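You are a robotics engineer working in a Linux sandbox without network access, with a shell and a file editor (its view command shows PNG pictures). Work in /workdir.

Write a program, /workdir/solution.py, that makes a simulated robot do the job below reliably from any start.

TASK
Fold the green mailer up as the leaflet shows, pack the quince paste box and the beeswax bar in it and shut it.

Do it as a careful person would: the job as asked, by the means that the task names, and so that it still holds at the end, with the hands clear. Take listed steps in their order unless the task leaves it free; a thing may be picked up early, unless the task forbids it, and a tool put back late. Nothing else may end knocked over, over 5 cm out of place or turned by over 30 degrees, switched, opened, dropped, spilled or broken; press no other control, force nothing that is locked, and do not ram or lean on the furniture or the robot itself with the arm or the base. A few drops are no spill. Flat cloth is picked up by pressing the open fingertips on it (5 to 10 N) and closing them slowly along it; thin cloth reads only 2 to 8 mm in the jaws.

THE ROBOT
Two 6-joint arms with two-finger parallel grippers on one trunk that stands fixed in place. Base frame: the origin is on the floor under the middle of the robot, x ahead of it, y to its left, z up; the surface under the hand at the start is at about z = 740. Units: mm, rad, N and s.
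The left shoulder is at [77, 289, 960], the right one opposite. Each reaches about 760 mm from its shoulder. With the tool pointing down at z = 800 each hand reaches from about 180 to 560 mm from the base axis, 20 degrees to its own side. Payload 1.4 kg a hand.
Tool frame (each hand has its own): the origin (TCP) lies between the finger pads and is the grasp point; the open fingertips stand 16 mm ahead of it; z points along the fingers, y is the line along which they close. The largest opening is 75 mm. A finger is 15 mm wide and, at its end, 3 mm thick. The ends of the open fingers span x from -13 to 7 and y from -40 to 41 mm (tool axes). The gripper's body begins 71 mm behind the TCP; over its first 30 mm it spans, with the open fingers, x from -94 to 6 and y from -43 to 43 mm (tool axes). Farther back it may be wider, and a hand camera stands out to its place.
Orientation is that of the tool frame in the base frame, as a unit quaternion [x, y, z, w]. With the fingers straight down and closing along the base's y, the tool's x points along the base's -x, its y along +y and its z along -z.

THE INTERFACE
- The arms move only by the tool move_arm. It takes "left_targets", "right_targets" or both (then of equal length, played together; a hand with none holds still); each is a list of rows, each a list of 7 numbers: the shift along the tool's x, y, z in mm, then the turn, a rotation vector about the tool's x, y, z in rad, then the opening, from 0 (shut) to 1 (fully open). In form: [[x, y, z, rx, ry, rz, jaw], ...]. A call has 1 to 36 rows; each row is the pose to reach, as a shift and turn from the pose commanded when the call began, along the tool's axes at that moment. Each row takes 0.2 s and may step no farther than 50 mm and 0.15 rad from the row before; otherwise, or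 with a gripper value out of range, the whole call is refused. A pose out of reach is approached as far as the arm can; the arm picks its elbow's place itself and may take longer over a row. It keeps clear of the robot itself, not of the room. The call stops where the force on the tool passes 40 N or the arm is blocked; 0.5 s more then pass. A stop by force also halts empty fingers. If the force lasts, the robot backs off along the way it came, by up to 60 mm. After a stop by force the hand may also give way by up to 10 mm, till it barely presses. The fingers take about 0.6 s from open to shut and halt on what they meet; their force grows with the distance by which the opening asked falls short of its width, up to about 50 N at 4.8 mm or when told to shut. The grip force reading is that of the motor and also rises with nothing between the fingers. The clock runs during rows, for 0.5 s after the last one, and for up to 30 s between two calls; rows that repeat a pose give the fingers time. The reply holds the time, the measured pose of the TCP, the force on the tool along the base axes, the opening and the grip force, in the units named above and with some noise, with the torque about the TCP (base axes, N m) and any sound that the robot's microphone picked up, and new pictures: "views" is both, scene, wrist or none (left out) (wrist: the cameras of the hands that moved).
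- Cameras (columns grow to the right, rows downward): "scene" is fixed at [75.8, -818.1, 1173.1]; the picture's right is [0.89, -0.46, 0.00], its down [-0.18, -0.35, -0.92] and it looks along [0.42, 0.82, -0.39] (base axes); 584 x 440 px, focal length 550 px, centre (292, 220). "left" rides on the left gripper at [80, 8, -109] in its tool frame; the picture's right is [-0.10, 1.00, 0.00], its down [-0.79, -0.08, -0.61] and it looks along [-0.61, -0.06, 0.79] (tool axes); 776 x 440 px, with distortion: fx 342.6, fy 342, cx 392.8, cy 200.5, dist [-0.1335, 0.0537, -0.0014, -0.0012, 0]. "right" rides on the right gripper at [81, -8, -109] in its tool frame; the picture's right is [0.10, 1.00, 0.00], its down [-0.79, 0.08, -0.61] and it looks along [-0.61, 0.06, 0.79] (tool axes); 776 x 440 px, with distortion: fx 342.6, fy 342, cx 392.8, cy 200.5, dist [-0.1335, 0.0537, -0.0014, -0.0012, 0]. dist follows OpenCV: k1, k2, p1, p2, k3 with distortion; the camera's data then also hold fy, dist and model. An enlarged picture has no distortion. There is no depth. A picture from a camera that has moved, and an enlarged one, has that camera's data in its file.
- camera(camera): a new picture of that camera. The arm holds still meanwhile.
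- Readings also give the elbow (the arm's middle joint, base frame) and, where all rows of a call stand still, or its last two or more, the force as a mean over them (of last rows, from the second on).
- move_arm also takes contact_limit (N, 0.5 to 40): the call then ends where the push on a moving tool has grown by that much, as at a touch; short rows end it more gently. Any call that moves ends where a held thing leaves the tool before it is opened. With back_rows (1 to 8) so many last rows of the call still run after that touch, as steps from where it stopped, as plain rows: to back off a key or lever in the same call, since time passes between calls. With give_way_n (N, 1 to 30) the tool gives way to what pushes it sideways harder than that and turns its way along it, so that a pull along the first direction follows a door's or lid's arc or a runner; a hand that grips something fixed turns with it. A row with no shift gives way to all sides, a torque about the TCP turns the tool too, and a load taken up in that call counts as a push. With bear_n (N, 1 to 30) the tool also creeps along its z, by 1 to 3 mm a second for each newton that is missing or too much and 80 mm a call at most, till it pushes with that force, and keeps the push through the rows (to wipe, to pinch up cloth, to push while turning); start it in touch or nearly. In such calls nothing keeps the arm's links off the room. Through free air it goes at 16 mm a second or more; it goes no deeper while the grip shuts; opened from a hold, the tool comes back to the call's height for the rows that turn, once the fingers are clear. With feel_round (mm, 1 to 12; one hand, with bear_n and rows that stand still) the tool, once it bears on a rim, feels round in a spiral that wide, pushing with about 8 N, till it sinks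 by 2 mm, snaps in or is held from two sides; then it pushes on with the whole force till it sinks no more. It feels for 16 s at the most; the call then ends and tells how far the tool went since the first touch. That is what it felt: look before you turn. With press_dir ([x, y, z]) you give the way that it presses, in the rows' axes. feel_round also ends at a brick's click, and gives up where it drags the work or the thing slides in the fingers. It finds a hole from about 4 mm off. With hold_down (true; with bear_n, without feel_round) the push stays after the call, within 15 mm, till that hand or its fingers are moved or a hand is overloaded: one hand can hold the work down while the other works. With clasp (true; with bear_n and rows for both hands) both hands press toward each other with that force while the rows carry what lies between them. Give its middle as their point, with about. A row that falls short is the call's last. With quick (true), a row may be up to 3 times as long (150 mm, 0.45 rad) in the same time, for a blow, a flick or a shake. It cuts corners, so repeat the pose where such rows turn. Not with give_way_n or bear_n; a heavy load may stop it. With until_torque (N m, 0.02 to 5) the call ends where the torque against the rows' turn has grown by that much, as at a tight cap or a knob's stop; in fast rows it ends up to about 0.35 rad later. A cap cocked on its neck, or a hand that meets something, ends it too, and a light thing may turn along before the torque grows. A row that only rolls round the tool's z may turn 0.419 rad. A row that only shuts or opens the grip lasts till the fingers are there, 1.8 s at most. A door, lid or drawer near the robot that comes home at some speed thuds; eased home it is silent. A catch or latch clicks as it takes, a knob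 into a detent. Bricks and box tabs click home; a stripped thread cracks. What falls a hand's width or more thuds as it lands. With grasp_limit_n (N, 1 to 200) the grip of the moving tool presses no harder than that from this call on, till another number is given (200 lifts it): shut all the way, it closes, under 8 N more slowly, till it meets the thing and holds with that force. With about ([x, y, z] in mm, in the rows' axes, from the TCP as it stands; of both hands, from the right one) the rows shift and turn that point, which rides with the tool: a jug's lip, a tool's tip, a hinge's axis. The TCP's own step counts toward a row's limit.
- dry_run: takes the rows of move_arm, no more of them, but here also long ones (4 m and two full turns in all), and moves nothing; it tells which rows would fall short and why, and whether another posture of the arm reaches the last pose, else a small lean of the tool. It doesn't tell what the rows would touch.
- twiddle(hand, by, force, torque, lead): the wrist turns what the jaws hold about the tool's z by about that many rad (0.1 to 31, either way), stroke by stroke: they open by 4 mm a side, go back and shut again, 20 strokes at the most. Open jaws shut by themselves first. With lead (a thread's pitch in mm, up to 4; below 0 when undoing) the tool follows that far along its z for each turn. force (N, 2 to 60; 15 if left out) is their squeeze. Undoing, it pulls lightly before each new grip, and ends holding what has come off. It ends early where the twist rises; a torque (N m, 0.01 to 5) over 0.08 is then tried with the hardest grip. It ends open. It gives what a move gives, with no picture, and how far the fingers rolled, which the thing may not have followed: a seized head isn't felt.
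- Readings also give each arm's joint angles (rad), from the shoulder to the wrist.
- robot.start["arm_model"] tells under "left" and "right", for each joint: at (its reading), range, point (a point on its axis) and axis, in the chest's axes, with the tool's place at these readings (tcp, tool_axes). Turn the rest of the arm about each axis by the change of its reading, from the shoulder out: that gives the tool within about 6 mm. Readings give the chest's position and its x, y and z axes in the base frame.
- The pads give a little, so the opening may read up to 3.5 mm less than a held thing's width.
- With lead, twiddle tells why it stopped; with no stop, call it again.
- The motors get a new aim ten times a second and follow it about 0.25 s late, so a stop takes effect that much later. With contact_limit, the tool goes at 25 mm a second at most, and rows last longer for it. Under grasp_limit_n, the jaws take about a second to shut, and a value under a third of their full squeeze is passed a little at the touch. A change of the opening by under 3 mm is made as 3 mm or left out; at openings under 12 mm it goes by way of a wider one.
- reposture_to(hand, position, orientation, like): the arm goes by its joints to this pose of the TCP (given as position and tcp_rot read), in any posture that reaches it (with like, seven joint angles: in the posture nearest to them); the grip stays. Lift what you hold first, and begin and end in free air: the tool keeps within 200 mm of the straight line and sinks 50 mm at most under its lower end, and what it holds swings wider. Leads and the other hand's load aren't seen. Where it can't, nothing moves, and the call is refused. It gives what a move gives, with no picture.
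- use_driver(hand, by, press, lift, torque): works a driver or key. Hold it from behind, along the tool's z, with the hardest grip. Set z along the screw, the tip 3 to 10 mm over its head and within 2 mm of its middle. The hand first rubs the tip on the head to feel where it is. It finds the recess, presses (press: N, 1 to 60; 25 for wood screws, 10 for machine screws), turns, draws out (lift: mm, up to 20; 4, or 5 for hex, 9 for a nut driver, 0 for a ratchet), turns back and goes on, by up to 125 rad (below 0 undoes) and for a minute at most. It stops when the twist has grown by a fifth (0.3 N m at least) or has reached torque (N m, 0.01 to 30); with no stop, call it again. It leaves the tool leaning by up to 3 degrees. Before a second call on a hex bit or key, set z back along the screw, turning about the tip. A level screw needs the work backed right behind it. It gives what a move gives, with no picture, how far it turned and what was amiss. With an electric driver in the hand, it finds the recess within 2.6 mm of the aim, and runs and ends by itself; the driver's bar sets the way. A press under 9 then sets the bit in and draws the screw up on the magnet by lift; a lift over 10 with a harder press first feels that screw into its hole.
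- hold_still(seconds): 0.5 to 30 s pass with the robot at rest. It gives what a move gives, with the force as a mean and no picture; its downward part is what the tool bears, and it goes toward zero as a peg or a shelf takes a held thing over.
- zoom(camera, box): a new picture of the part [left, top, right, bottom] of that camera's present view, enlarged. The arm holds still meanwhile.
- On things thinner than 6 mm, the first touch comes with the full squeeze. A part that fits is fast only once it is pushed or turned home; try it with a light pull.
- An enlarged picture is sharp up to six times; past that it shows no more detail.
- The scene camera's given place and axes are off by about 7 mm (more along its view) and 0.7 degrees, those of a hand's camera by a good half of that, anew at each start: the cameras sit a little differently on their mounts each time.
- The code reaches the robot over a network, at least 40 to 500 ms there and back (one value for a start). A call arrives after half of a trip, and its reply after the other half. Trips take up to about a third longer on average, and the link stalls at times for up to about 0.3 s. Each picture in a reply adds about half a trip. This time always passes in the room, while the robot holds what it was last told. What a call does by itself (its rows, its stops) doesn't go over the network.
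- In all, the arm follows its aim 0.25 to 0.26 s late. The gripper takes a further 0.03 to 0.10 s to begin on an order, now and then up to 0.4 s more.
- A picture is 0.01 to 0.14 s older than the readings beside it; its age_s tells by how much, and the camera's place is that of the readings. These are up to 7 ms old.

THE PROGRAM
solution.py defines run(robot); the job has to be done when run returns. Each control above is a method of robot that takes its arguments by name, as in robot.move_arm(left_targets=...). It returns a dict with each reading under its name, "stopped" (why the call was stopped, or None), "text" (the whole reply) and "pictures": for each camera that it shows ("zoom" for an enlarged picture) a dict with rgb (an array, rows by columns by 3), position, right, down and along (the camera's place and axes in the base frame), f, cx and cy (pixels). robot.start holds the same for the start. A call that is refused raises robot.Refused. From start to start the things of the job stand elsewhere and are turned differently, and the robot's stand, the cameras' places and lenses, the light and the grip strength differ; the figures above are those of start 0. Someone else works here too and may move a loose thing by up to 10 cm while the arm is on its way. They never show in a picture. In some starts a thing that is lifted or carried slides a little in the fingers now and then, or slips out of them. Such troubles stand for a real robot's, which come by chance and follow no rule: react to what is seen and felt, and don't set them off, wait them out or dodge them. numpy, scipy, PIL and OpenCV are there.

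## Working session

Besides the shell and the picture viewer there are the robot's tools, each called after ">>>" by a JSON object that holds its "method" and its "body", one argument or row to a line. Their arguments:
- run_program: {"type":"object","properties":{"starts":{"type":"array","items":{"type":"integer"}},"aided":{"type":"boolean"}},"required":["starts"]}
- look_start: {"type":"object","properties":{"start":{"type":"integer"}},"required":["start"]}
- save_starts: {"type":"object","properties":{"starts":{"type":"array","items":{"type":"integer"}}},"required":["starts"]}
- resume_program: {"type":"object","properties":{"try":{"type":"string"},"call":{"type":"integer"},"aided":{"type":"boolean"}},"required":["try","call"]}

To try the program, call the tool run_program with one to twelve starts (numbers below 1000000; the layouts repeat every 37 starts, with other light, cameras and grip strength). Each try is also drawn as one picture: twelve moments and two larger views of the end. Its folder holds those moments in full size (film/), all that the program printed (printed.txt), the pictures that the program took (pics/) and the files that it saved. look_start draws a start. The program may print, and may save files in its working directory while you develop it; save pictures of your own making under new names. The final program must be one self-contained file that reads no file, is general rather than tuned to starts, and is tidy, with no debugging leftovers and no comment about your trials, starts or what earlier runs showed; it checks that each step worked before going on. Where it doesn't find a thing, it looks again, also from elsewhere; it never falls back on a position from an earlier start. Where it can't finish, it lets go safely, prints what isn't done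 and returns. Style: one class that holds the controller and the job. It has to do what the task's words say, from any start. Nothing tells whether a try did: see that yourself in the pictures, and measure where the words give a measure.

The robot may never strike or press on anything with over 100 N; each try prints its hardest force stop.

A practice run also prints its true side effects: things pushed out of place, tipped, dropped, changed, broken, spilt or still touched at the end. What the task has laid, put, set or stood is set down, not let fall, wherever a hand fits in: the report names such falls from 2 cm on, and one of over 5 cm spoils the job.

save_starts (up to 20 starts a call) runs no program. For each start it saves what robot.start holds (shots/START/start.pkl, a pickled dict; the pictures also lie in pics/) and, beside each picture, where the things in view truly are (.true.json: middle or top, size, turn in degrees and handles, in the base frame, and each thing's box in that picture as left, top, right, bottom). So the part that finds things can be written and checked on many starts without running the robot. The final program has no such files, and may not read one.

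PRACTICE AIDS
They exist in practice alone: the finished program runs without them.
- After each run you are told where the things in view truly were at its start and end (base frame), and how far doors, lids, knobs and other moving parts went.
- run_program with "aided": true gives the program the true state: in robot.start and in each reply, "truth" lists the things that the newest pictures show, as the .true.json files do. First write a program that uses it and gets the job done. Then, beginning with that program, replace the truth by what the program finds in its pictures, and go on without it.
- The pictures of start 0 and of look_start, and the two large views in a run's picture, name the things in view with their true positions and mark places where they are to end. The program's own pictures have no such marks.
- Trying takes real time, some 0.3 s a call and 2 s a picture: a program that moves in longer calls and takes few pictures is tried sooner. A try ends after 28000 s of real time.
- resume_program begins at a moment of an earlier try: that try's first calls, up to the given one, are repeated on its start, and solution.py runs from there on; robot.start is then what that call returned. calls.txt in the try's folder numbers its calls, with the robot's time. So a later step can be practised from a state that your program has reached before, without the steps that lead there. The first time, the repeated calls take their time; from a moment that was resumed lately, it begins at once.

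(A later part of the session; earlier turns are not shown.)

```bash
cd /workdir; ls; ls dev; wc -l dev/*.py; cat dev/core.py
```

```text
dev
pics
runs
shots
solution.py
start0
__pycache__
clear.py
core.py
d_ears.py
d_lid.py
d_side.py
d_sq.py
d_sq2.py
dbg.py
hand.py
kin.py
last.sh
lib.py
lid.sh
log.sh
mont.py
probe_fit.py
probe_fit2.py
probe_fit3.py
probe_fit4.py
probe_pts.pkl
rect.py
s1.py
s2.py
s3.py
s4.py
s5.py
s5_061.py
top.py
   21 dev/clear.py
  213 dev/core.py
   21 dev/d_ears.py
   10 dev/d_lid.py
   11 dev/d_side.py
    9 dev/d_sq.py
   10 dev/d_sq2.py
   52 dev/dbg.py
   45 dev/hand.py
   26 dev/kin.py
  118 dev/lib.py
   11 dev/mont.py
   15 dev/probe_fit.py
   33 dev/probe_fit2.py
   14 dev/probe_fit3.py
   16 dev/probe_fit4.py
   11 dev/rect.py
   84 dev/s1.py
  106 dev/s2.py
   87 dev/s3.py
   72 dev/s4.py
  120 dev/s5.py
  120 dev/s5_061.py
   24 dev/top.py
 1249 total
import numpy as np
import cv2
from scipy.spatial.transform import Rotation

HANDS = ("left", "right")
SIDE = {"left": 1, "right": -1}
X, Y, Z = np.eye(3)
TABLE = 740.0
CARD = 3.0
OPEN = 75.0
STIFF = 4.0


def unit(v):
    v = np.asarray(v, float)
    return v / np.linalg.norm(v)


def spin(axis, degrees):
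    return Rotation.from_rotvec(np.radians(degrees) * np.asarray(axis, float)).as_matrix()


def sin(degrees):
    return np.sin(np.radians(degrees))


def cos(degrees):
    return np.cos(np.radians(degrees))


def tan(degrees):
    return np.tan(np.radians(degrees))


def wrap(degrees):
    return (degrees + 180) % 360 - 180


def frame(z, x):
    z = unit(z)
    x = unit(np.asarray(x, float) - z * (np.asarray(x, float) @ z))
    return np.column_stack([x, np.cross(z, x), z])


HALF = [(0, -124), (95, -124), (125, -119.5), (149.5, -106), (149.5, -60), (164, -60), (164, -56), (232, -53.5), (232, 53.5), (164, 56),
        (164, 60), (149.5, 60), (149.5, 106), (125, 119.5), (87, 125), (109, 134), (128.5, 150.5), (142, 174.5), (142, 212.5),
        (87, 231.5), (87, 238.5), (82.5, 238.5), (82.5, 279), (77, 291.5), (64.5, 297), (0, 297)]
OUTLINE = np.array(HALF + [(-u, v) for u, v in HALF[-2:0:-1]], float)


def both_sides(half):
    return half + [(-u, v) for u, v in half[::-1]]


def net():
    """The mailer's panels: name -> (parent, point on the hinge, way out from the hinge, corners), all as they lie flat."""
    panels = {"base": (None, None, None, both_sides([(98.2, -59), (98.2, 59)])),
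              "front": ("base", (0, -59), -Y, both_sides([(95, -59), (95, -124)])),
              "back": ("base", (0, 59), Y, both_sides([(95, 59), (95, 124)])),
              "lid": ("back", (0, 124), Y, both_sides([(87, 124), (87, 238.5)])),
              "tuck": ("lid", (0, 238.5), Y, both_sides([(82.5, 238.5), (82.5, 279), (77, 291.5), (64.5, 297)]))}
    ear = [(95, 62), (149.5, 62), (149.5, 106), (125, 119.5), (95, 122)]
    for s in (1, -1):
        for name, parent, corners in (
                ("front ear", "front", [(u, -v) for u, v in ear]), ("back ear", "back", ear),
                ("wing", "lid", [(87, 125), (109, 134), (128.5, 150.5), (142, 174.5), (142, 212.5), (87, 231.5)]),
                ("outer", "base", [(98.2, -60), (163.3, -60), (163.3, 60), (98.2, 60)]),
                ("rim", ("outer", s), [(163.3, -56), (170.2, -56), (170.2, 56), (163.3, 56)]),
                ("inner", ("rim", s), [(170.2, -55), (232, -53.5), (232, 53.5), (170.2, 55)])):
            panels[name, s] = (parent, (s * corners[0][0], 0), s * X, [(s * u, v) for u, v in corners])
    return panels


NET = net()


def folded(angles):
    """Each panel's (rotation, offset) in the mailer's frame for these crease angles; a bare name sets both sides."""
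    frames = {"base": (np.eye(3), np.zeros(3))}
    for name, (parent, hinge, way, _) in list(NET.items())[1:]:
        turn = spin(np.cross(way, Z), angles.get(name, angles.get(name[0], 0)))
        hinge = np.array([*hinge, CARD / 2])
        rotation, offset = frames[parent]
        frames[name] = (rotation @ turn, offset + rotation @ (hinge - turn @ hinge))
    return frames


class Core:
    def __init__(self, robot):
        self.robot = robot
        self.state = robot.start
        self.aim = {h: self.pose(h) for h in HANDS}
        self.jaw = {h: min(OPEN, self.state[h + "_opening"]) for h in HANDS}
        self.centre = None
        self.axes = None
        self.clicks = 0

    def pose(self, hand):
        return (np.array(self.state[hand + "_position"], float),
                Rotation.from_quat(self.state[hand + "_tcp_rot"]).as_matrix())

    def spot(self, u, v, z=0.0):
        return self.centre + self.axes @ np.array([u, v, z], float)

    def local(self, point):
        return (np.asarray(point, float) - self.centre) @ self.axes

    @property
    def yaw(self):
        return np.degrees(np.arctan2(self.axes[1, 0], self.axes[0, 0]))

    def move(self, ways, step=40.0, turn=0.13, **options):
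        """Play waypoints (position, rotation, opening in mm) of one or both hands; None keeps a value."""
        rows = {h: [] for h in ways}
        now = {h: (*self.aim[h], self.jaw[h]) for h in ways}
        for i in range(max(map(len, ways.values()))):
            goal = {}
            for h, way in ways.items():
                point = (*way[min(i, len(way) - 1)], None, None)
                goal[h] = tuple(now[h][k] if point[k] is None else point[k] for k in range(3))
            twist = {h: Rotation.from_matrix(now[h][1].T @ goal[h][1]).as_rotvec() for h in ways}
            count = int(np.ceil(max(max(np.linalg.norm(goal[h][0] - now[h][0]) / step,
                                        np.linalg.norm(twist[h]) / turn, 1e-3) for h in ways)))
            for h in ways:
                for t in np.arange(1, count + 1) / count:
                    rows[h].append((now[h][0] + (goal[h][0] - now[h][0]) * t,
                                    now[h][1] @ Rotation.from_rotvec(twist[h] * t).as_matrix(), goal[h][2]))
            now = goal
        press = options.pop("press", None)
        for first in range(0, len(rows[h]), 36):
            for h in ways:
                p0, r0 = self.aim[h]
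                part = rows[h][first:first + 36]
                options[h + "_targets"] = [[*map(float, (p - p0) @ r0), *map(float, Rotation.from_matrix(r0.T @ r).as_rotvec()),
                                            float(np.clip(jaw / OPEN, 0, 1))] for p, r, jaw in part]
                self.aim[h], self.jaw[h] = part[-1][:2], part[-1][2]
                if press is not None:
                    options["press_dir"] = [float(a) for a in press @ r0]
            self.state = self.robot.move_arm(views="none", **options)
            self.clicks += self.state["text"].count("click")
            self.note()
            if self.state["stopped"] or "out of reach" in self.state["text"]:
                for h in ways:
                    self.aim[h] = self.pose(h)
                return False
            for h in ways if press is not None else ():
                crept = (self.aim[h][0] - self.pose(h)[0])[2] + options["bear_n"] / STIFF
                self.aim[h] = (self.aim[h][0] - press * crept / press[2], self.aim[h][1])
        return True

    def note(self):
        pass

    def sync(self, *hands):
        for h in hands:
            self.aim[h] = self.pose(h)

    def shift(self, hand, by, **options):
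        return self.move({hand: [(self.aim[hand][0] + by,)]}, **options)

    def stay(self, hands, rows, **options):
        return self.move({h: [(None,)] * rows for h in hands}, **options)

    @staticmethod
    def place(point, rotation, jaw=0.0, facing=None):
        """Waypoint that puts the shut fingertips, or the tip of the pad that faces that way, on the point."""
        offset = np.array([0.0, 0.0, 16.0])
        if facing is not None:
            offset[1] = -np.sign(rotation[:, 1] @ facing) * jaw / 2
        return np.asarray(point, float) - rotation @ offset, rotation, jaw

    def tip(self, hand, facing=None, aimed=False):
        p, r = self.aim[hand] if aimed else self.pose(hand)
        return p - self.place(np.zeros(3), r, self.jaw[hand], facing)[0]

    @staticmethod
    def slack(hand, position, rotation):
        """How far (rad) the arm stays from its limits at this pose; below 0 where it cannot get there."""
        z = rotation[:, 2]
        wrist = position - 166.7 * z - 43.8 * rotation[:, 0] - (60, 300 * SIDE[hand], 960)
        out = unit(wrist * (1, 1, 0))
        pitch = np.arctan2(z @ out, z[2]) % (2 * np.pi)
        link = out * np.sin(pitch) + Z * np.cos(pitch)
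        axis = out * np.cos(pitch) - Z * np.sin(pitch)
        yaw = np.arctan2(np.cross(link, z) @ axis, link @ z)
        roll = np.arctan2(np.cross(axis, rotation[:, 0]) @ z, axis @ rotation[:, 0])
        r, h = (wrist - 74 * link) @ out - 20, (wrist - 74 * link)[2]
        bend = (r * r + h * h - 264 ** 2 - 252.2 ** 2) / (2 * 264 * 252.2)
        if bend > 1:
            return 1 - bend
        bend = np.arccos(max(bend, -1))
        shoulder = np.arctan2(r, h) - np.arctan2(252.2 * np.sin(bend), 264 + 252.2 * np.cos(bend))
        camera, body = position + rotation @ (87, 0, -119), position + rotation @ (-40, 0, -82)
        trunk = min(max(camera[0] - 195, camera[2] - 885), max(body[0] - 235, body[2] - 900)) / 100
        return min(bend - 0.2, 1.536 - abs(pitch - shoulder - bend - 0.24), 1.536 - abs(yaw), 2.059 - abs(roll), trunk)

    def travel(self, goals, height):
        """Up to the height, across and down to each hand's waypoint."""
        ways = {}
        for h, (p, r, jaw) in goals.items():
            here = self.aim[h][0]
            ways[h] = [(np.r_[here[:2], max(here[2], height)],), (np.r_[p[:2], max(p[2], height)], r, jaw), (p,), (p,), (p,)]
        done = self.move(ways, step=48, turn=0.145)
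        self.sync(*goals)
        return done

    def rest(self, *hands, height=880.0):
        self.travel({h: (np.array([340, 330 * SIDE[h], 900.0]), frame(-Z + X * tan(10), -X), OPEN) for h in hands}, height)

    def unload(self, *hands, rise=50.0):
        """Take the sideways strain out of pressing hands, then lift them."""
        self.move({h: [(np.r_[self.pose(h)[0][:2], self.aim[h][0][2]],), (self.pose(h)[0] + Z * rise,)] for h in hands})
        self.sync(*hands)
```

```bash
cd /workdir; cat dev/s1.py dev/s2.py dev/s3.py
```

```text
from core import *
GOODS = {"quince paste box": (85.0, 48.0, 19.0), "beeswax bar": (78.0, 42.0, 18.0)}
class S1(Core):
    def grasp_for(self, hand, point, yaw, tilts=(0, 10, 20, 30, 40, -10)):
        best = (-9, None)
        for along in (spin(Z, yaw)[:, 0], -spin(Z, yaw)[:, 0]):
            for tilt in tilts:
                for lean in (0, 7, -7):
                    r = spin(along, lean) @ frame(-Z + along * tan(tilt), -along)
                    p = self.place(np.r_[point[:2], TABLE + 4 + 7 * sin(abs(tilt)) + 24 * sin(abs(lean))], r)[0]
                    score = min(self.slack(hand, p, r), self.slack(hand, p + Z * 45, r), 0.3) - abs(lean) / 50 - abs(tilt - 15) / 500
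                    if score > best[0]:
                        best = (score, p, r, along)
        return best

    def park(self, name, spot):
        point, yaw = self.find_good(name)
        hand = "left" if point[1] > 0 else "right"
        score, p, r, along = self.grasp_for(hand, point, yaw)
        print('park', name, hand, score, p, r[:, 2], along)
        self.travel({hand: (p + Z * 45, r, OPEN)}, 850)
        self.move({hand: [(p,)]}, step=20)
        self.move({hand: [(None, None, 0)]}, grasp_limit_n=20)
        print('  grip', self.state[hand + '_opening'], self.tip(hand))
        turn = -np.degrees(np.arctan2(along[1], along[0]))
        q = np.r_[spot, 0] + spin(Z, turn) @ (p - np.r_[point[:2], 0])
        self.move({hand: [(p + Z * 18,), (q + Z * 18, spin(Z, turn) @ r), (q + Z * 6,)]}, step=30)
        self.stay([hand], 4, bear_n=3, press=-Z)
        self.move({hand: [(None, None, OPEN)]}, grasp_limit_n=200)
        self.sync(hand)
        self.shift(hand, Z * 50)

    def drag(self, centre, yaw):
        c0, yaw0 = self.spot(0, 55), self.yaw
        turn = wrap(yaw - yaw0)
        goal = centre + spin(Z, yaw) @ (0, 55, 0)
        reach = lambda c, a: ((OUTLINE - (0, 55)) @ spin(Z, a)[0, :2]).max() + c[0]
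        limit = max(reach(c0, yaw0), reach(goal, yaw)) + 5
        part = min(1.25, 55 / max(abs(turn), 1))
        n = int(max(abs(turn) * part / 5, np.linalg.norm(goal - c0) * part / 15, 2))
        way = []
        for t in np.linspace(0, part, n + 1):
            c, a = c0 + (goal - c0) * t, yaw0 + turn * t
            way.append((c - X * max(0, reach(c, a) - limit - 60 * max(0, t - 1)), spin(Z, a)))
        grid = np.array([(u, v, CARD) for u in range(-210, 211, 15) for v in range(-100, 281, 15)
                         if not (70 < abs(u) < 112 and abs(v) < 60) and not (abs(u) > 80 and 45 < abs(v) < 77)], float)
        track = np.array([c + (grid - (0, 55, 0)) @ r.T for c, r in way])
        slid = grid + 0.3 * (track[-1] - track[0]) @ spin(Z, yaw0 + turn * part / 2)
        inside = lambda points: np.array([cv2.pointPolygonTest(OUTLINE.astype("f"), (p[0], p[1]), True) for p in points])
        keep = (inside(grid) > 20) & (inside(slid) > 12)
        track = track[:, keep]
        near = np.clip(c0[0] - 50, 325, 365)
        cost = {}
        for h in HANDS:
            span = np.hypot(track[..., 0] - 60, track[..., 1] - 300 * SIDE[h]).max(0)
            cost[h] = np.maximum(0, span - 500) + 2 * np.maximum(0, near - track[..., 0].min(0))
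        gap = (track[:, :, None, 1] - track[:, None, :, 1]).min(0)
        total = cost["left"][:, None] + cost["right"][None] + np.maximum(0, 170 - gap) - 0.1 * np.minimum(gap, 260)
        pick = dict(zip(HANDS, np.unravel_index(total.argmin(), total.shape)))
        print('pick', {h: grid[keep][pick[h]] for h in HANDS}, total.min(), gap[pick['left'], pick['right']])
        tool = frame(-Z + X * tan(10), -X)
        path = {h: track[:, pick[h]] + Z * 4 for h in HANDS}
        self.travel({h: self.place(path[h][0] + Z * 30, tool) for h in HANDS}, 810)
        self.move({h: [self.place(path[h][0], tool)] for h in HANDS})
        down = dict(bear_n=8, press=-Z)
        self.stay(HANDS, 5, **down)
        for h in HANDS:
            path[h][:, 2] = self.tip(h, aimed=True)[2]
        lag = {h: unit(path[h][-1] - path[h][-2]) * (32, 20, 0) for h in HANDS}
        self.move({h: [self.place(p, tool) for p in [*path[h][1:], path[h][-1] + lag[h]]] for h in HANDS}, **down)
        for h in HANDS: self.show('dragged', h)
        self.unload(*HANDS)

    def lay_out(self):
        self.locate()
        yaw = 0 if abs(self.yaw) < 90 else 180
        centre = np.array([np.clip(self.spot(0, 60)[0], 365, 420), 0, TABLE])
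        for name, side in zip(GOODS, (1, -1)):
            self.park(name, (centre[0] + 70, 460 * side))
        for attempt in range(6):
            self.locate()
            if abs(wrap(self.yaw - yaw)) < 7 and np.linalg.norm(self.centre - centre) < 18:
                break
            self.drag(centre, yaw)
from s1 import *
class S2(S1):
    @staticmethod
    def leaning(toward, lean, tilt=10.0):
        """Tool whose pads face along `toward`, the tips leading that way by `lean` and away from the robot by `tilt`."""
        ahead = np.cross(toward, Z)
        ahead = ahead * np.sign(ahead[0])
        return spin(np.cross(toward, Z), lean) @ frame(-Z + ahead * tan(tilt), -ahead)

    def land(self, hand, point, tool, jaw=0.0, facing=None, force=4.0, height=800.0, **options):
        self.travel({hand: self.place(point + Z * 30, tool, jaw, facing)}, height)
        self.move({hand: [self.place(point + Z * 5, tool, jaw, facing)]})
        self.stay([hand], 5, bear_n=force, press=-Z, **options)

    def lean_on(self, hand, force):
        """Press the fingertips down in stages and leave them pressing."""
        way = unit(self.aim[hand][1][:, 2] - Z)
        for attempt in range(3):
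            if all(self.stay([hand], 3, bear_n=f, press=way, hold_down=True) for f in (0.5 * force, 0.85 * force, force)):
                self.show('hold', hand)
                return

    def hold(self, hand, point, tool, force, height=830.0):
        self.land(hand, point, tool, height=height)
        self.lean_on(hand, force)

    def withdraw(self, hand, by=60.0):
        self.sync(hand)
        self.shift(hand, -self.aim[hand][1][:, 2] * by, step=20)

    def pry(self, hand, edge, toward, preload, path, height=800.0):
        """Push a fingertip against the edge of a flat flap and lift the flap by friction along (ahead, up) points."""
        self.land(hand, edge - toward * 11, self.leaning(toward, 10, 0), 60, toward, height=height)
        start = self.tip(hand, toward, aimed=True)
        way = [self.place(start + toward * (11 + preload) * t, self.leaning(toward, 10 + preload / 3.6 * t, 0), 60, toward)
               for t in np.linspace(0.1, 1, 10) ** 1.5]
        self.move({hand: way}, step=7, bear_n=3, press=-Z)
        self.show('nipped', hand, toward)
        start = self.aim[hand][0]
        self.move({hand: [(start + toward * ahead + Z * (up + 5),) for ahead, up in path]}, step=5)
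        self.show('up', hand, toward); self.look('pried')
        here = self.pose(hand)[0]
        self.move({hand: [(here - toward * (25 + path[-1][0]),)]}, step=20)
        self.sync(hand)

    def roles(self):
        self.U, self.V = self.axes[:, 0], self.axes[:, 1]
        return HANDS if self.V[1] > 0 else HANDS[::-1]

    def trace(self, hand, path, holder=None, facing=None, limit=40.0, step=12.0):
        """Lead a fingertip through (point, tool, opening), making up for the arm's give and the holder's."""
        for point, tool, jaw in path:
            lag = 1.1 * (self.tip(hand, facing, aimed=True) - self.tip(hand, facing))
            lag *= min(1, limit / max(np.linalg.norm(lag), 1))
            drift = (self.tip(holder) - self.anchor) * (1, 1, 0) if holder else 0
            self.move({hand: [self.place(point + drift + lag, tool, jaw, facing)]}, step=step)
            self.traced(hand, point + drift, facing, holder)

    def fold_front(self):
        back, front = self.roles()
        V = self.V
        u = -28 * np.sign(self.U[0])
        self.hold(back, self.spot(u, 27, CARD), self.leaning(-V, 20, 12), 28)
        self.pry(front, self.spot(u, -124), V, 66, [(0, 0), (0, 24), (3, 30)])
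        self.look('front rest', update=True)
        self.anchor = self.tip(back)
        self.roles(); V = self.V
        self.land(front, self.spot(u, -137), self.leaning(V, 32, 0), 38, V, height=770)
        floor = self.local(self.tip(front, V))[2]
        self.shift(front, V * 42, step=3, bear_n=2, press=-Z)
        self.show('under', front, V)
        self.shift(front, Z * 10)
        path = []
        for a in (14, 30, 48, 68, 90, 110, 126, 138, 146, 146):
            r = np.interp(a, (14, 42, 72), (60, 56, 48))
            path.append((self.spot(u, -59 - r * cos(a) - 2 * sin(a), floor + r * sin(a) - 4 * min(0, cos(a))),
                         self.leaning(V, np.interp(a, (14, 42, 90, 146), (36, 45, 30, 40)), a / 20), 38))
        path[-1] = (*path[-1][:2], 0)
        self.trace(front, path, back, V); self.look('front')
        self.stay([front], 10, bear_n=18, press=unit(V * 0.5 - Z)); self.show('creased', front); self.look('front creased')
        self.withdraw(back)
        self.look('front held', update=True)

    def fold_back(self):
        back, front = self.roles()
        V = self.V
        u = self.local(self.tip(front))[0]
        self.pry(back, self.spot(u, 297), -V, 42, [(0, 0), (0, 45), (12, 90), (42, 133)], height=830)
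        self.look('back rest', 800, update=True)
        self.anchor = self.tip(front)
        self.roles(); V = self.V
        tool = self.leaning(-V, 48, 5)
        self.move({back: [self.place(self.spot(u, v, z), tool) for v, z in ((335, 90), (325, 12))]})
        self.sync(back)
        path = [(self.spot(u, v, z), tool, 0) for v, z in ((318, 9), (275, 9), (262, 60), (215, 118), (172, 128), (152, 70), (140, 25), (134, 6), (114, 5))]
        for a in (20, 40, 62, 85, 105, 122, 135, 146, 146):
            path.append((self.spot(u, 59 + 52 * cos(a) + 4.5 * sin(a), 1.5 + 52 * sin(a) - 3 * cos(a)), self.leaning(-V, np.interp(a, (60, 146), (48, 38)), 5), 0))
        for part in (path[:5], path[5:8], path[8:10], path[10:13], path[13:]):
            self.trace(back, part, front, step=20)
        self.look('back', 700)
        self.stay([back], 30, bear_n=22, press=unit(-V * 0.5 - Z)); self.show('creased', back); self.look('back creased', 700)
        self.robot.hold_still(seconds=10); self.look('back creased', 700)
        self.move({back: [self.place(*p) for p in path[-3:10:-1]] + [self.place(self.spot(u, 130, 45), tool)]}, step=15)
        self.look('back rest', 700)
        self.withdraw(front, 110)
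        self.look('both', 700)
from s2 import *
class S3(S2):
    def turn_to_face(self):
        back, front = self.roles()
        self.rest(front, height=1000)
        self.roles()
        u = -30 * SIDE[back]
        tool = self.leaning(self.V, 0, 10)
        grip = self.place(self.spot(u, -61, 36), tool, 50)
        self.withdraw(back, 30)
        self.travel({back: (grip[0] + Z * 45, self.leaning(self.V, 0, 25), 50)}, 1020)
        self.trace(back, [(self.spot(u, -61, z), tool, 50) for z in (70, 36)], step=20)
        self.move({back: [(None, None, 0)]})
        print('  pinch', self.state[back + '_opening']); self.look('pinched', update=True)
        goal = np.array([np.clip(self.centre[0] + 10, 400, 425), 0, TABLE])
        turn = wrap(-90 - self.yaw)
        held, tool = self.tip(back) - self.centre, self.pose(back)[1]
        path = [(self.centre + (goal - self.centre) * t * t - X * 15 * sin(180 * t) + spin(Z, turn * t) @ held + Z * (3 if t < 1 else 0),
                 spin(Z, turn * t) @ tool, 0) for t in (0.05, 0.3, 0.55, 0.8, 0.98, 1)]
        self.trace(back, path, step=25)
        self.move({back: [(None, None, 50)]})
        self.withdraw(back, 60)
        self.look('turned', update=True)

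    def steady(self, s, force=18.0):
        """The hand of the other side presses on the base; gives (worker, holder)."""
        worker, holder = HANDS[::-s]
        self.roles()
        tool = self.leaning(s * self.U, 8, 19)
        self.travel({holder: self.place(self.spot(-52 * s, -12, 85), tool),
                     worker: self.place(self.spot(215 * s, -20, 110), self.leaning(-s * self.U, 35, 0))}, 850)
        self.hold(holder, self.spot(-52 * s, -14, CARD), tool, force, height=780)
        self.anchor = self.tip(holder)
        return worker, holder

    def ear_path(self, s, end):
        inward = -s * self.U
        path = []
        for a in (-55, -20, 20, 60, 95, 125, 145, 152 + 4 * end):
            reach = np.interp(a, (-55, 0), (48, 36))
            if end < 0:
                tool = spin(Z, s * np.interp(a, (-20, 70, 150), (-55, 0, 5))) @ self.leaning(inward, np.interp(a, (0, 90), (25, 33)), np.interp(a, (20, 90, 150), (0, 12, 5)))
            else:
                tool = spin(Z, -s * np.interp(a, (-20, 60, 135), (0, 40, 68))) @ self.leaning(inward, np.interp(a, (30, 100), (50, 44)), 0)
            path.append((self.spot(s * (95 + reach * cos(a)), end * (61 - reach * sin(a)), 22), tool, 0))
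        return path

    def fold_ear(self, s, end, worker, holder):
        path = self.ear_path(s, end)
        if end > 0:
            way = [self.place(self.spot(190 * s, v, 45), path[0][1]) for v in (self.local(self.tip(worker))[1], 105)]
        else:
            way = [self.place(self.spot(180 * s, -10, 90), path[3][1]), self.place(path[0][0] + Z * 68, path[0][1])]
        self.move({worker: way + [self.place(*path[0])]})
        self.trace(worker, path[1:], holder, limit=22, step=20)
        self.robot.hold_still(seconds=2)
        self.move({worker: [self.place(*p) for p in path[-3:2:-1]] + [self.place(self.spot(175 * s, 10 * end, 45), path[2][1])]}, step=25)
        self.look('ear rest', 500, update=True)
        self.anchor = self.tip(holder)

    def square_up(self, s, end, worker, holder):
        """Pinch an ear and swing its wall upright, till the ear stands on the base."""
        tool = self.leaning(-s * self.U, 5, 20)
        grip = self.spot(96 * s, 38 * end, 42)
        self.travel({worker: self.place(grip + Z * 45, tool, 40)}, 830)
        self.trace(worker, [(grip + Z * z, tool, 40) for z in (35, 0)], holder, step=20)
        self.move({worker: [(None, None, 0)]}, grasp_limit_n=15)
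        self.show('ear pinched', worker)
        start = self.tip(worker, aimed=True)
        self.move({worker: [self.place(start - self.V * end * 20 * t, spin(self.U, 16 * end * t) @ tool) for t in (0.2, 0.4, 0.6, 0.8, 1, 1, 1, 1)]},
                  bear_n=7, press=-Z)
        self.show('swung', worker)
        self.move({worker: [(self.pose(worker)[0], None, 40)] * 2}, grasp_limit_n=200)
        self.withdraw(worker, 50)
        self.look('square rest', 500, update=True)
        self.anchor = self.tip(holder)

    def fold_ears(self):
        for s in (1, -1):
            worker, holder = self.steady(s, 24)
            for end in (1, -1):
                self.fold_ear(s, end, worker, holder)
            if s > 0:
                self.withdraw(holder, 85)
        for end in (-1, 1):
            self.square_up(s, end, worker, holder)
        return worker, holder
```

```bash
cd /workdir; cat dev/s4.py dev/s5.py dev/dbg.py
```

```text
from s3 import *
class S4(S3):
    def lift_side(self, s, worker, holder):
        inward = -s * self.U
        self.pry(worker, self.spot(232 * s, -14), inward, 38, [(0, 0), (2, 30), (12, 55), (26, 75)])
        self.look('side rest', 600, update=True)
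        self.anchor = self.tip(holder)
        self.land(worker, self.spot(246 * s, -14), self.leaning(inward, 45, 0), force=2.5, height=810)
        self.shift(worker, inward * 36, step=3, bear_n=2, press=-Z)
        self.show('under', worker)
        self.shift(worker, Z * 12)
        path = [(self.spot(s * (98 + 105 * cos(a)), -14, 1 + 105 * sin(a)), self.leaning(inward, 45, a / 6), 0) for a in (15, 35, 55, 75)]
        path += [(self.spot(s * u, -12, z), self.leaning(inward, lean, 18), 0) for u, z, lean in ((102, 100, 56), (90, 93, 66), (85, 84, 72), (85, 76, 72))]
        self.trace(worker, path, holder, limit=20, step=20)

    def iron(self, hand, forces):
        for force in forces:
            self.stay([hand], 5, bear_n=force, press=-Z, hold_down=True)
            self.show('iron', hand)

    def leave_ridge(self, s, worker):
        self.stay([worker], 8, bear_n=3, press=-Z)
        self.move({worker: [(self.pose(worker)[0] + Z * 60,), self.place(self.spot(180 * s, -10, 135), self.leaning(-s * self.U, 42, 12))]})
        self.sync(worker)

    def crease_rim(self, s, worker, holder):
        """One hand lies across the top of the side wall while the other bends the inner wall down, so that the narrow rim takes the bend."""
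        P = self.spot(80 * s, 0, 50)
        self.iron(worker, (10, 22)); self.look('iron', 400, P, update=True)
        self.anchor = self.tip(worker)
        path = [(self.spot(s * (92 - 48 * cos(a) - 2 * sin(a)), -8, 69 - 48 * sin(a) + 2 * cos(a)), self.leaning(s * self.U, 30, 24), 0) for a in (-10, 20, 40, 55)]
        self.unload(holder, rise=85)
        self.move({holder: [self.place(self.spot(u * s, -8, 112), path[0][1]) for u in (-10, 42)]})
        self.trace(holder, path, worker, limit=15, step=20); self.look('swing', 400, P)
        self.robot.hold_still(seconds=3)
        tool = self.leaning(s * self.U, 8, 19)
        self.move({holder: [self.place(*path[2]), self.place(self.spot(-10 * s, -12, 45), tool), self.place(self.spot(-54 * s, -14, 8), tool)]})
        self.stay([holder], 5, bear_n=4, press=-Z)
        self.lean_on(holder, 18)
        self.leave_ridge(s, worker)
        self.look('sprung', 400, P, update=True)
        self.anchor = self.tip(holder)

    def roll_side(self, s, worker, holder):
        """Gather the side wall between the open fingers, pinch it shut and press its tabs down into the slots."""
        inward = -s * self.U; P = self.spot(80 * s, 0, 50)
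        path = [(self.spot(s * u, -10, z), self.leaning(inward, lean, tilt), jaw) for u, z, lean, jaw, tilt in (
            (170, 80, 42, 62, 12), (133, 78, 42, 62, 12), (105, 85, 42, 62, 12), (76, 83, 42, 62, 12), (59, 76, 42, 62, 12),
            (53, 66, 42, 62, 12), (58, 47, 28, 50, 15), (67, 30, 14, 38, 18), (76, 22, 3, 28, 18))]
        self.move({worker: [self.place(path[0][0] + Z * z, *path[0][1:], inward * -1) for z in (45, 0)]})
        self.trace(worker, path[1:], holder, -inward, limit=16, step=15); self.look('roll', 400, P)
        tool = self.leaning(inward, -7, 18)
        self.move({worker: [self.place(self.spot(93 * s, -10, 20), tool, 22)] + [self.place(self.spot(97 * s, -10, z), tool) for z in (20, 21, 22, 22, 22)]})
        self.show('pinched', worker); self.look('pinched', 400, P)
        self.stay([worker], 4, grasp_limit_n=6)
        self.move({worker: [(self.pose(worker)[0], None, jaw) for jaw in (13, 16, 20, 30, 40)]}, grasp_limit_n=200)
        self.withdraw(worker, 70); self.look('free', 400, P)
        tool = self.leaning(inward, 66, 18)
        self.move({worker: [self.place(self.spot(u * s, -10, z), tool) for u, z in ((100, 100), (85, 78))]})
        self.iron(worker, (5, 12, 20))
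        self.leave_ridge(s, worker); self.look('side done', 400, P, update=True)
        self.anchor = self.tip(holder)

    def fold_side(self, s, worker, holder):
        self.lift_side(s, worker, holder)
        self.crease_rim(s, worker, holder)
        before = self.clicks
        for attempt in range(3):
            self.roll_side(s, worker, holder)
            if self.clicks > before:
                break
        self.withdraw(holder, 85)
from s4 import *
class S5(S4):
    def pack(self, name, s):
        hand = HANDS[s > 0]
        point, yaw = self.find_good(name)
        along = spin(Z, yaw)[:, 0]
        along *= np.sign(along[0])
        grip = np.r_[point[:2], TABLE + 7] - along * 6
        tool = frame(-Z + along * tan(27), -along)
        self.travel({hand: self.place(grip + Z * 45, tool, OPEN)}, 850)
        self.trace(hand, [(grip + Z * z, tool, OPEN) for z in (30, 0)], step=20)
        self.move({hand: [(None, None, 0)]}, grasp_limit_n=20)
        print('  grip', self.state[hand + '_opening'], self.tip(hand))
        self.roles()
        over = self.leaning(self.U, 0, 27)
        self.move({hand: [self.place(grip + Z * 15, tool), self.place(self.spot(175 * s, -8, 22), over)]}, step=30)
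        self.trace(hand, [(self.spot(u * s, v, z), over, 0) for u, v, z in ((160, -8, 90), (30, -5, 90), (30, -2, 55), (30, -1, 17))], step=25)
        self.stay([hand], 5, bear_n=3, press=-Z); self.show('set', hand)
        self.move({hand: [(self.pose(hand)[0], None, GOODS[name][1] + 14)]}, grasp_limit_n=200)
        self.shift(hand, Z * 35 - self.V * 8)
        self.sync(hand)
        self.look('packed', 400, update=True); print(self.local(self.truth[name]['centre']), self.truth[name]['yaw'])
        return hand

    def on_lid(self, lid, u, along, inside=0.0):
        """Point by its distance along the lid from the hinge and its distance off the lid's inner face."""
        return self.spot(u, 59 - along * sin(lid) - inside * cos(lid), 66.5 + along * cos(lid) - inside * sin(lid))

    def wing_tool(self, s, lid, pitch=35.0):
        up = self.on_lid(lid, 0, 1) - self.on_lid(lid, 0, 0)
        return frame(-s * self.U * cos(pitch) - up * sin(pitch), up)

    def wing_path(self, s):
        path = []
        for a, jaw in ((-50, 0), (-15, 0), (15, 15), (42, 38), (70, 48), (100, 48), (125, 44), (145, 36)):
            inside = 38 * sin(a) - 4 * cos(a)
            path.append((self.on_lid(2, s * (87 + 38 * cos(a) + 2 * sin(a)), 72, inside), self.wing_tool(s, 2), jaw))
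        return path

    def clamp(self, s, lid):
        return self.on_lid(lid, 56 * s, 74, 1.5), self.wing_tool(s, lid), 0

    def fold_wing(self, s, holder):
        worker = HANDS[s > 0]
        self.anchor = self.tip(holder)
        path = self.wing_path(s)
        self.travel({worker: self.place(self.on_lid(2, 190 * s, 85, -36), path[0][1])}, 900)
        self.trace(worker, path[:5], holder, self.V, limit=20, step=20); self.look('wing', 500)
        self.trace(worker, path[5:], holder, self.V, limit=20, step=20); self.look('wing', 500)
        self.move({worker: [self.place(*self.clamp(s, 0))] * 4}); self.show('clamped', worker); self.look('clamped', 500, update=True)
        return worker

    def tuck_point(self, lid, tuck, reach, u):
        face = self.on_lid(lid, u, 114.5 + reach * cos(tuck) + 2.5 * sin(tuck), reach * sin(tuck) - 2.5 * cos(tuck))
        tool = self.leaning(self.U, 22, np.interp(lid + tuck, (70, 155), (10, 40)))
        return face + tool[:, 0] * 7 * np.clip((lid + tuck - 100) / 20, -1, 1), tool, 0

    def fold_wings(self):
        self.roles()
        self.hold("right", self.spot(30, -16, 21), self.leaning(-self.U, 6, 22), 15, height=800)
        self.fold_wing(-1, "right")
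        self.stay(["left"], 5, bear_n=8, press=-Z, hold_down=True)
        self.withdraw("right", 100)
        self.fold_wing(1, "left")
        self.release_wing(-1, 0)

    def release_wing(self, s, lid):
        hand = HANDS[s > 0]
        self.move({hand: [(self.pose(hand)[0], None, 20)] * 3})
        self.sync(hand)
        self.trace(hand, [(self.on_lid(lid, u * s, 80, inside), self.wing_tool(s, lid), jaw) for u, inside, jaw in ((62, 24, 34), (85, 36, 46), (135, 36, 46))], None, self.V, limit=10, step=20)
        self.sync(hand)
        self.look('wing rest', 500, update=True)

    def crease_tuck(self):
        self.trace("right", [self.clamp(1, lid) for lid in (10, 22)], limit=10)
        self.stay(["right"], 5, bear_n=6, press=-Z)
        self.anchor = self.tip("right")
        path = [self.tuck_point(22, tuck, 46, -20) for tuck in (-35, 0, 30, 55, 78, 95, 108, 108)]
        self.travel({"left": self.place(*path[0])}, TABLE + 275); self.look('behind', 500)
        self.trace("left", path[1:4], "right", limit=22, step=20); self.look('tuck', 500)
        self.trace("left", path[4:6], "right", limit=22, step=20); self.look('tuck', 500)
        self.trace("left", path[6:], "right", limit=22, step=20); self.look('tuck', 500)
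        self.move({"left": [self.place(*path[3]), self.place(path[2][0] + Z * 30, path[2][1])]})
        self.sync("left")
        self.look('tuck rest', 500)
        self.trace("right", [self.clamp(1, 12)], limit=10)
        self.release_wing(1, 12)

    def astride(self, lid, tuck, reach, tilt, jaw):
        """Open fingers over the lid's front edge, the near pad on the tuck flap."""
        tool = spin(self.U, tilt) @ frame(-Z + self.U * tan(25), -self.U)
        return self.on_lid(lid, 10, 114.5 + reach * cos(tuck) + 2 * sin(tuck), reach * sin(tuck) - 2 * cos(tuck)), tool, jaw

    def tuck_path(self):
        return [self.astride(*pose) for pose in (
            (4, 30, 40, 14, 75), (8, 55, 40, 10, 75), (26, 60, 40, 5, 75), (40, 70, 40, 3, 75), (44, 88, 40, 3, 68), (45, 102, 40, 6, 60),
            (45, 109, 40, 9, 54), (45, 109, 40, 9, 54))]

    def shut(self):
        tool = self.leaning(-self.U, 66, 18)
        self.move({"right": [self.place(self.spot(u, -5, z), tool) for u, z in ((150, 100), (100, 90), (91, 76))]})
        self.iron("right", (8, 18))
        self.look('ridge', 500, update=True)
        self.anchor = self.tip("right")
        path = self.tuck_path()
        self.move({"left": [self.place(*path[0], self.V)]})
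        self.trace("left", path[1:4], "right", self.V, limit=22, step=20); self.look('tuck', 500)
        for point in path[4:]:
            self.trace("left", [point], "right", self.V, limit=32, step=20); self.look('tuck', 400)
        for v, z, tilt, facing, limit in ((-47, 95, 13, 1, 14), (-50, 82, 15, 1, 16), (-52, 72, 16, 1, 16), (-8, 87, 8, -1, 5), (-28, 89, 0, -1, 8)):
            self.trace("left", [(self.spot(10, v, z), self.astride(0, 0, 0, tilt, 0)[1], 54)], "right", facing * self.V, limit=limit); self.look('entered', 400)
        self.stay(["right"], 8, bear_n=3, press=-Z)
        self.move({"right": [(self.pose("right")[0] + Z * 12,), (self.pose("right")[0] + Z * 50 + self.U * 90,)]})
        self.look('free', 400)
        self.stay(["left"], 10, bear_n=8, press=-Z); self.show('on lid', 'left', -self.V); self.look('down', 400)
        self.stay(["left"], 10, bear_n=16, press=-Z); self.show('on lid', 'left', -self.V); self.look('down', 400)
        self.robot.hold_still(seconds=10)
        self.unload("left"); self.sync("right"); self.rest(*HANDS); self.look('end', 400)
        self.robot.hold_still(seconds=10); self.look('end', 400)
import sys,os,time,numpy as np
from core import *
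np.set_printoptions(precision=1,suppress=True,linewidth=170)
def variant(): return int(os.getcwd().split('start')[-1])//37
class Dbg:
    truth=None; scene=None
    def __init__(s,robot):
        st=robot.start
        class R:
            def __getattr__(_,k): return getattr(robot,k)
        r=R()
        if 'left_position' not in st: r.start={**robot.hold_still(seconds=0.5),**st}
        super().__init__(r); s.setup()
    def setup(s):
        sys.stdout=open('log.txt','w',buffering=1)
        s.truth={}; s.take(s.robot.start)
    def take(s,r):
        for t in r.get('truth',[]) or []: s.truth[t['name'].replace('green mailer ','')]=t
    def note(s):
        ex=[l for l in s.state['text'].split('\n') if l and not l.startswith(('left_','right_','time','chest','left joints allow','right joints allow','stops so far')) and 'changed by as much' not in l]
        if ex: print('  !!',s.state['time'],ex)
    def true_pose(s):
        t=s.truth['green mailer']; s.centre=np.array([*t['centre'][:2],TABLE]); s.axes=spin(Z,t['yaw'])
    def ang(s,k): return s.truth[k]['now']
    def look(s,tag='',size=650,P=None,update=False):
        if s.scene is None:
            r=s.robot.start if 'scene' in s.robot.start.get('pictures',{}) else s.robot.camera(camera='scene'); s.take(r); s.scene=r['pictures']['scene']
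        if s.centre is None: s.true_pose()
        c=s.scene; P=s.spot(0,30,60) if P is None else P
        d=np.array(P)-c['position']; z=d@c['along']; u=c['cx']+c['f']*(d@c['right'])/z; v=c['cy']+c['f']*(d@c['down'])/z
        w=min(c['f']*size/z/2,291); h=w*440/584
        u=np.clip(u,w,584-w); v=np.clip(v,h,440-h)
        r=s.robot.zoom(camera='scene',box=[int(u-w),int(v-h),int(u+w),int(v+h)]); s.take(r)
        t=s.truth['green mailer']
        print('#',tag,'t',r.get('time'),'box',t['centre'],t['yaw'],t['tilt'],{''.join(w[0] for w in k.split()):round(v['now']) for k,v in s.truth.items() if 'now' in v and abs(v['now'])>0.6})
        if update: s.true_pose()
    def show(s,tag,h,facing=None):
        a=s.local(s.tip(h,facing,True)); m=s.local(s.tip(h,facing))
        print(' ',tag,h,'tip',m,'lag',a-m,'F',np.array(s.state[h+'_contact_force'])@s.axes,'open',s.state[h+'_opening'])
    def locate(s,*a,**k): s.look('locate',update=True,size=1100)
    def find_good(s,name,*a,**k):
        t=s.truth[name]; return np.array(t['centre'],float),t['yaw']
    def close_up(s,h,facing=None,px=130,tag=''):
        sg=SIDE[h]; o=np.array([80,8*sg,-109.]); r=np.array([-.1*sg,1,0]); d=np.array([-.79,-.08*sg,-.61]); a=np.array([-.61,-.06*sg,.79])
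        p,R=s.pose(h); q=(s.tip(h,facing)-p)@R+[5,0,0]-o
        u=392.8+342*(q@r)/(q@a); v=200.5+342*(q@d)/(q@a)
        r=s.robot.zoom(camera=h,box=[int(u-px/2),int(v-px*.33),int(u+px/2),int(v+px*.33)]); s.take(r)
        t=s.truth['green mailer']
        print('#',tag,'box',t['centre'],t['yaw'],{''.join(w[0] for w in k.split()):v['now'] for k,v in s.truth.items() if 'now' in v and abs(v['now'])>0.6})
    def traced(s,h,want,facing,holder):
        a=s.local(s.tip(h,facing,True)); m=s.local(s.tip(h,facing)); I=lambda x: np.round(x).astype(int).tolist()
        print('    at',I(m),'err',I(m-s.local(want)),'lag',I(a-m),'F',I(np.array(s.state[h+'_contact_force'])@s.axes),*(('holder',I(s.local(s.tip(holder))),I(np.array(s.state[holder+'_contact_force'])@s.axes)) if holder else ()))
```

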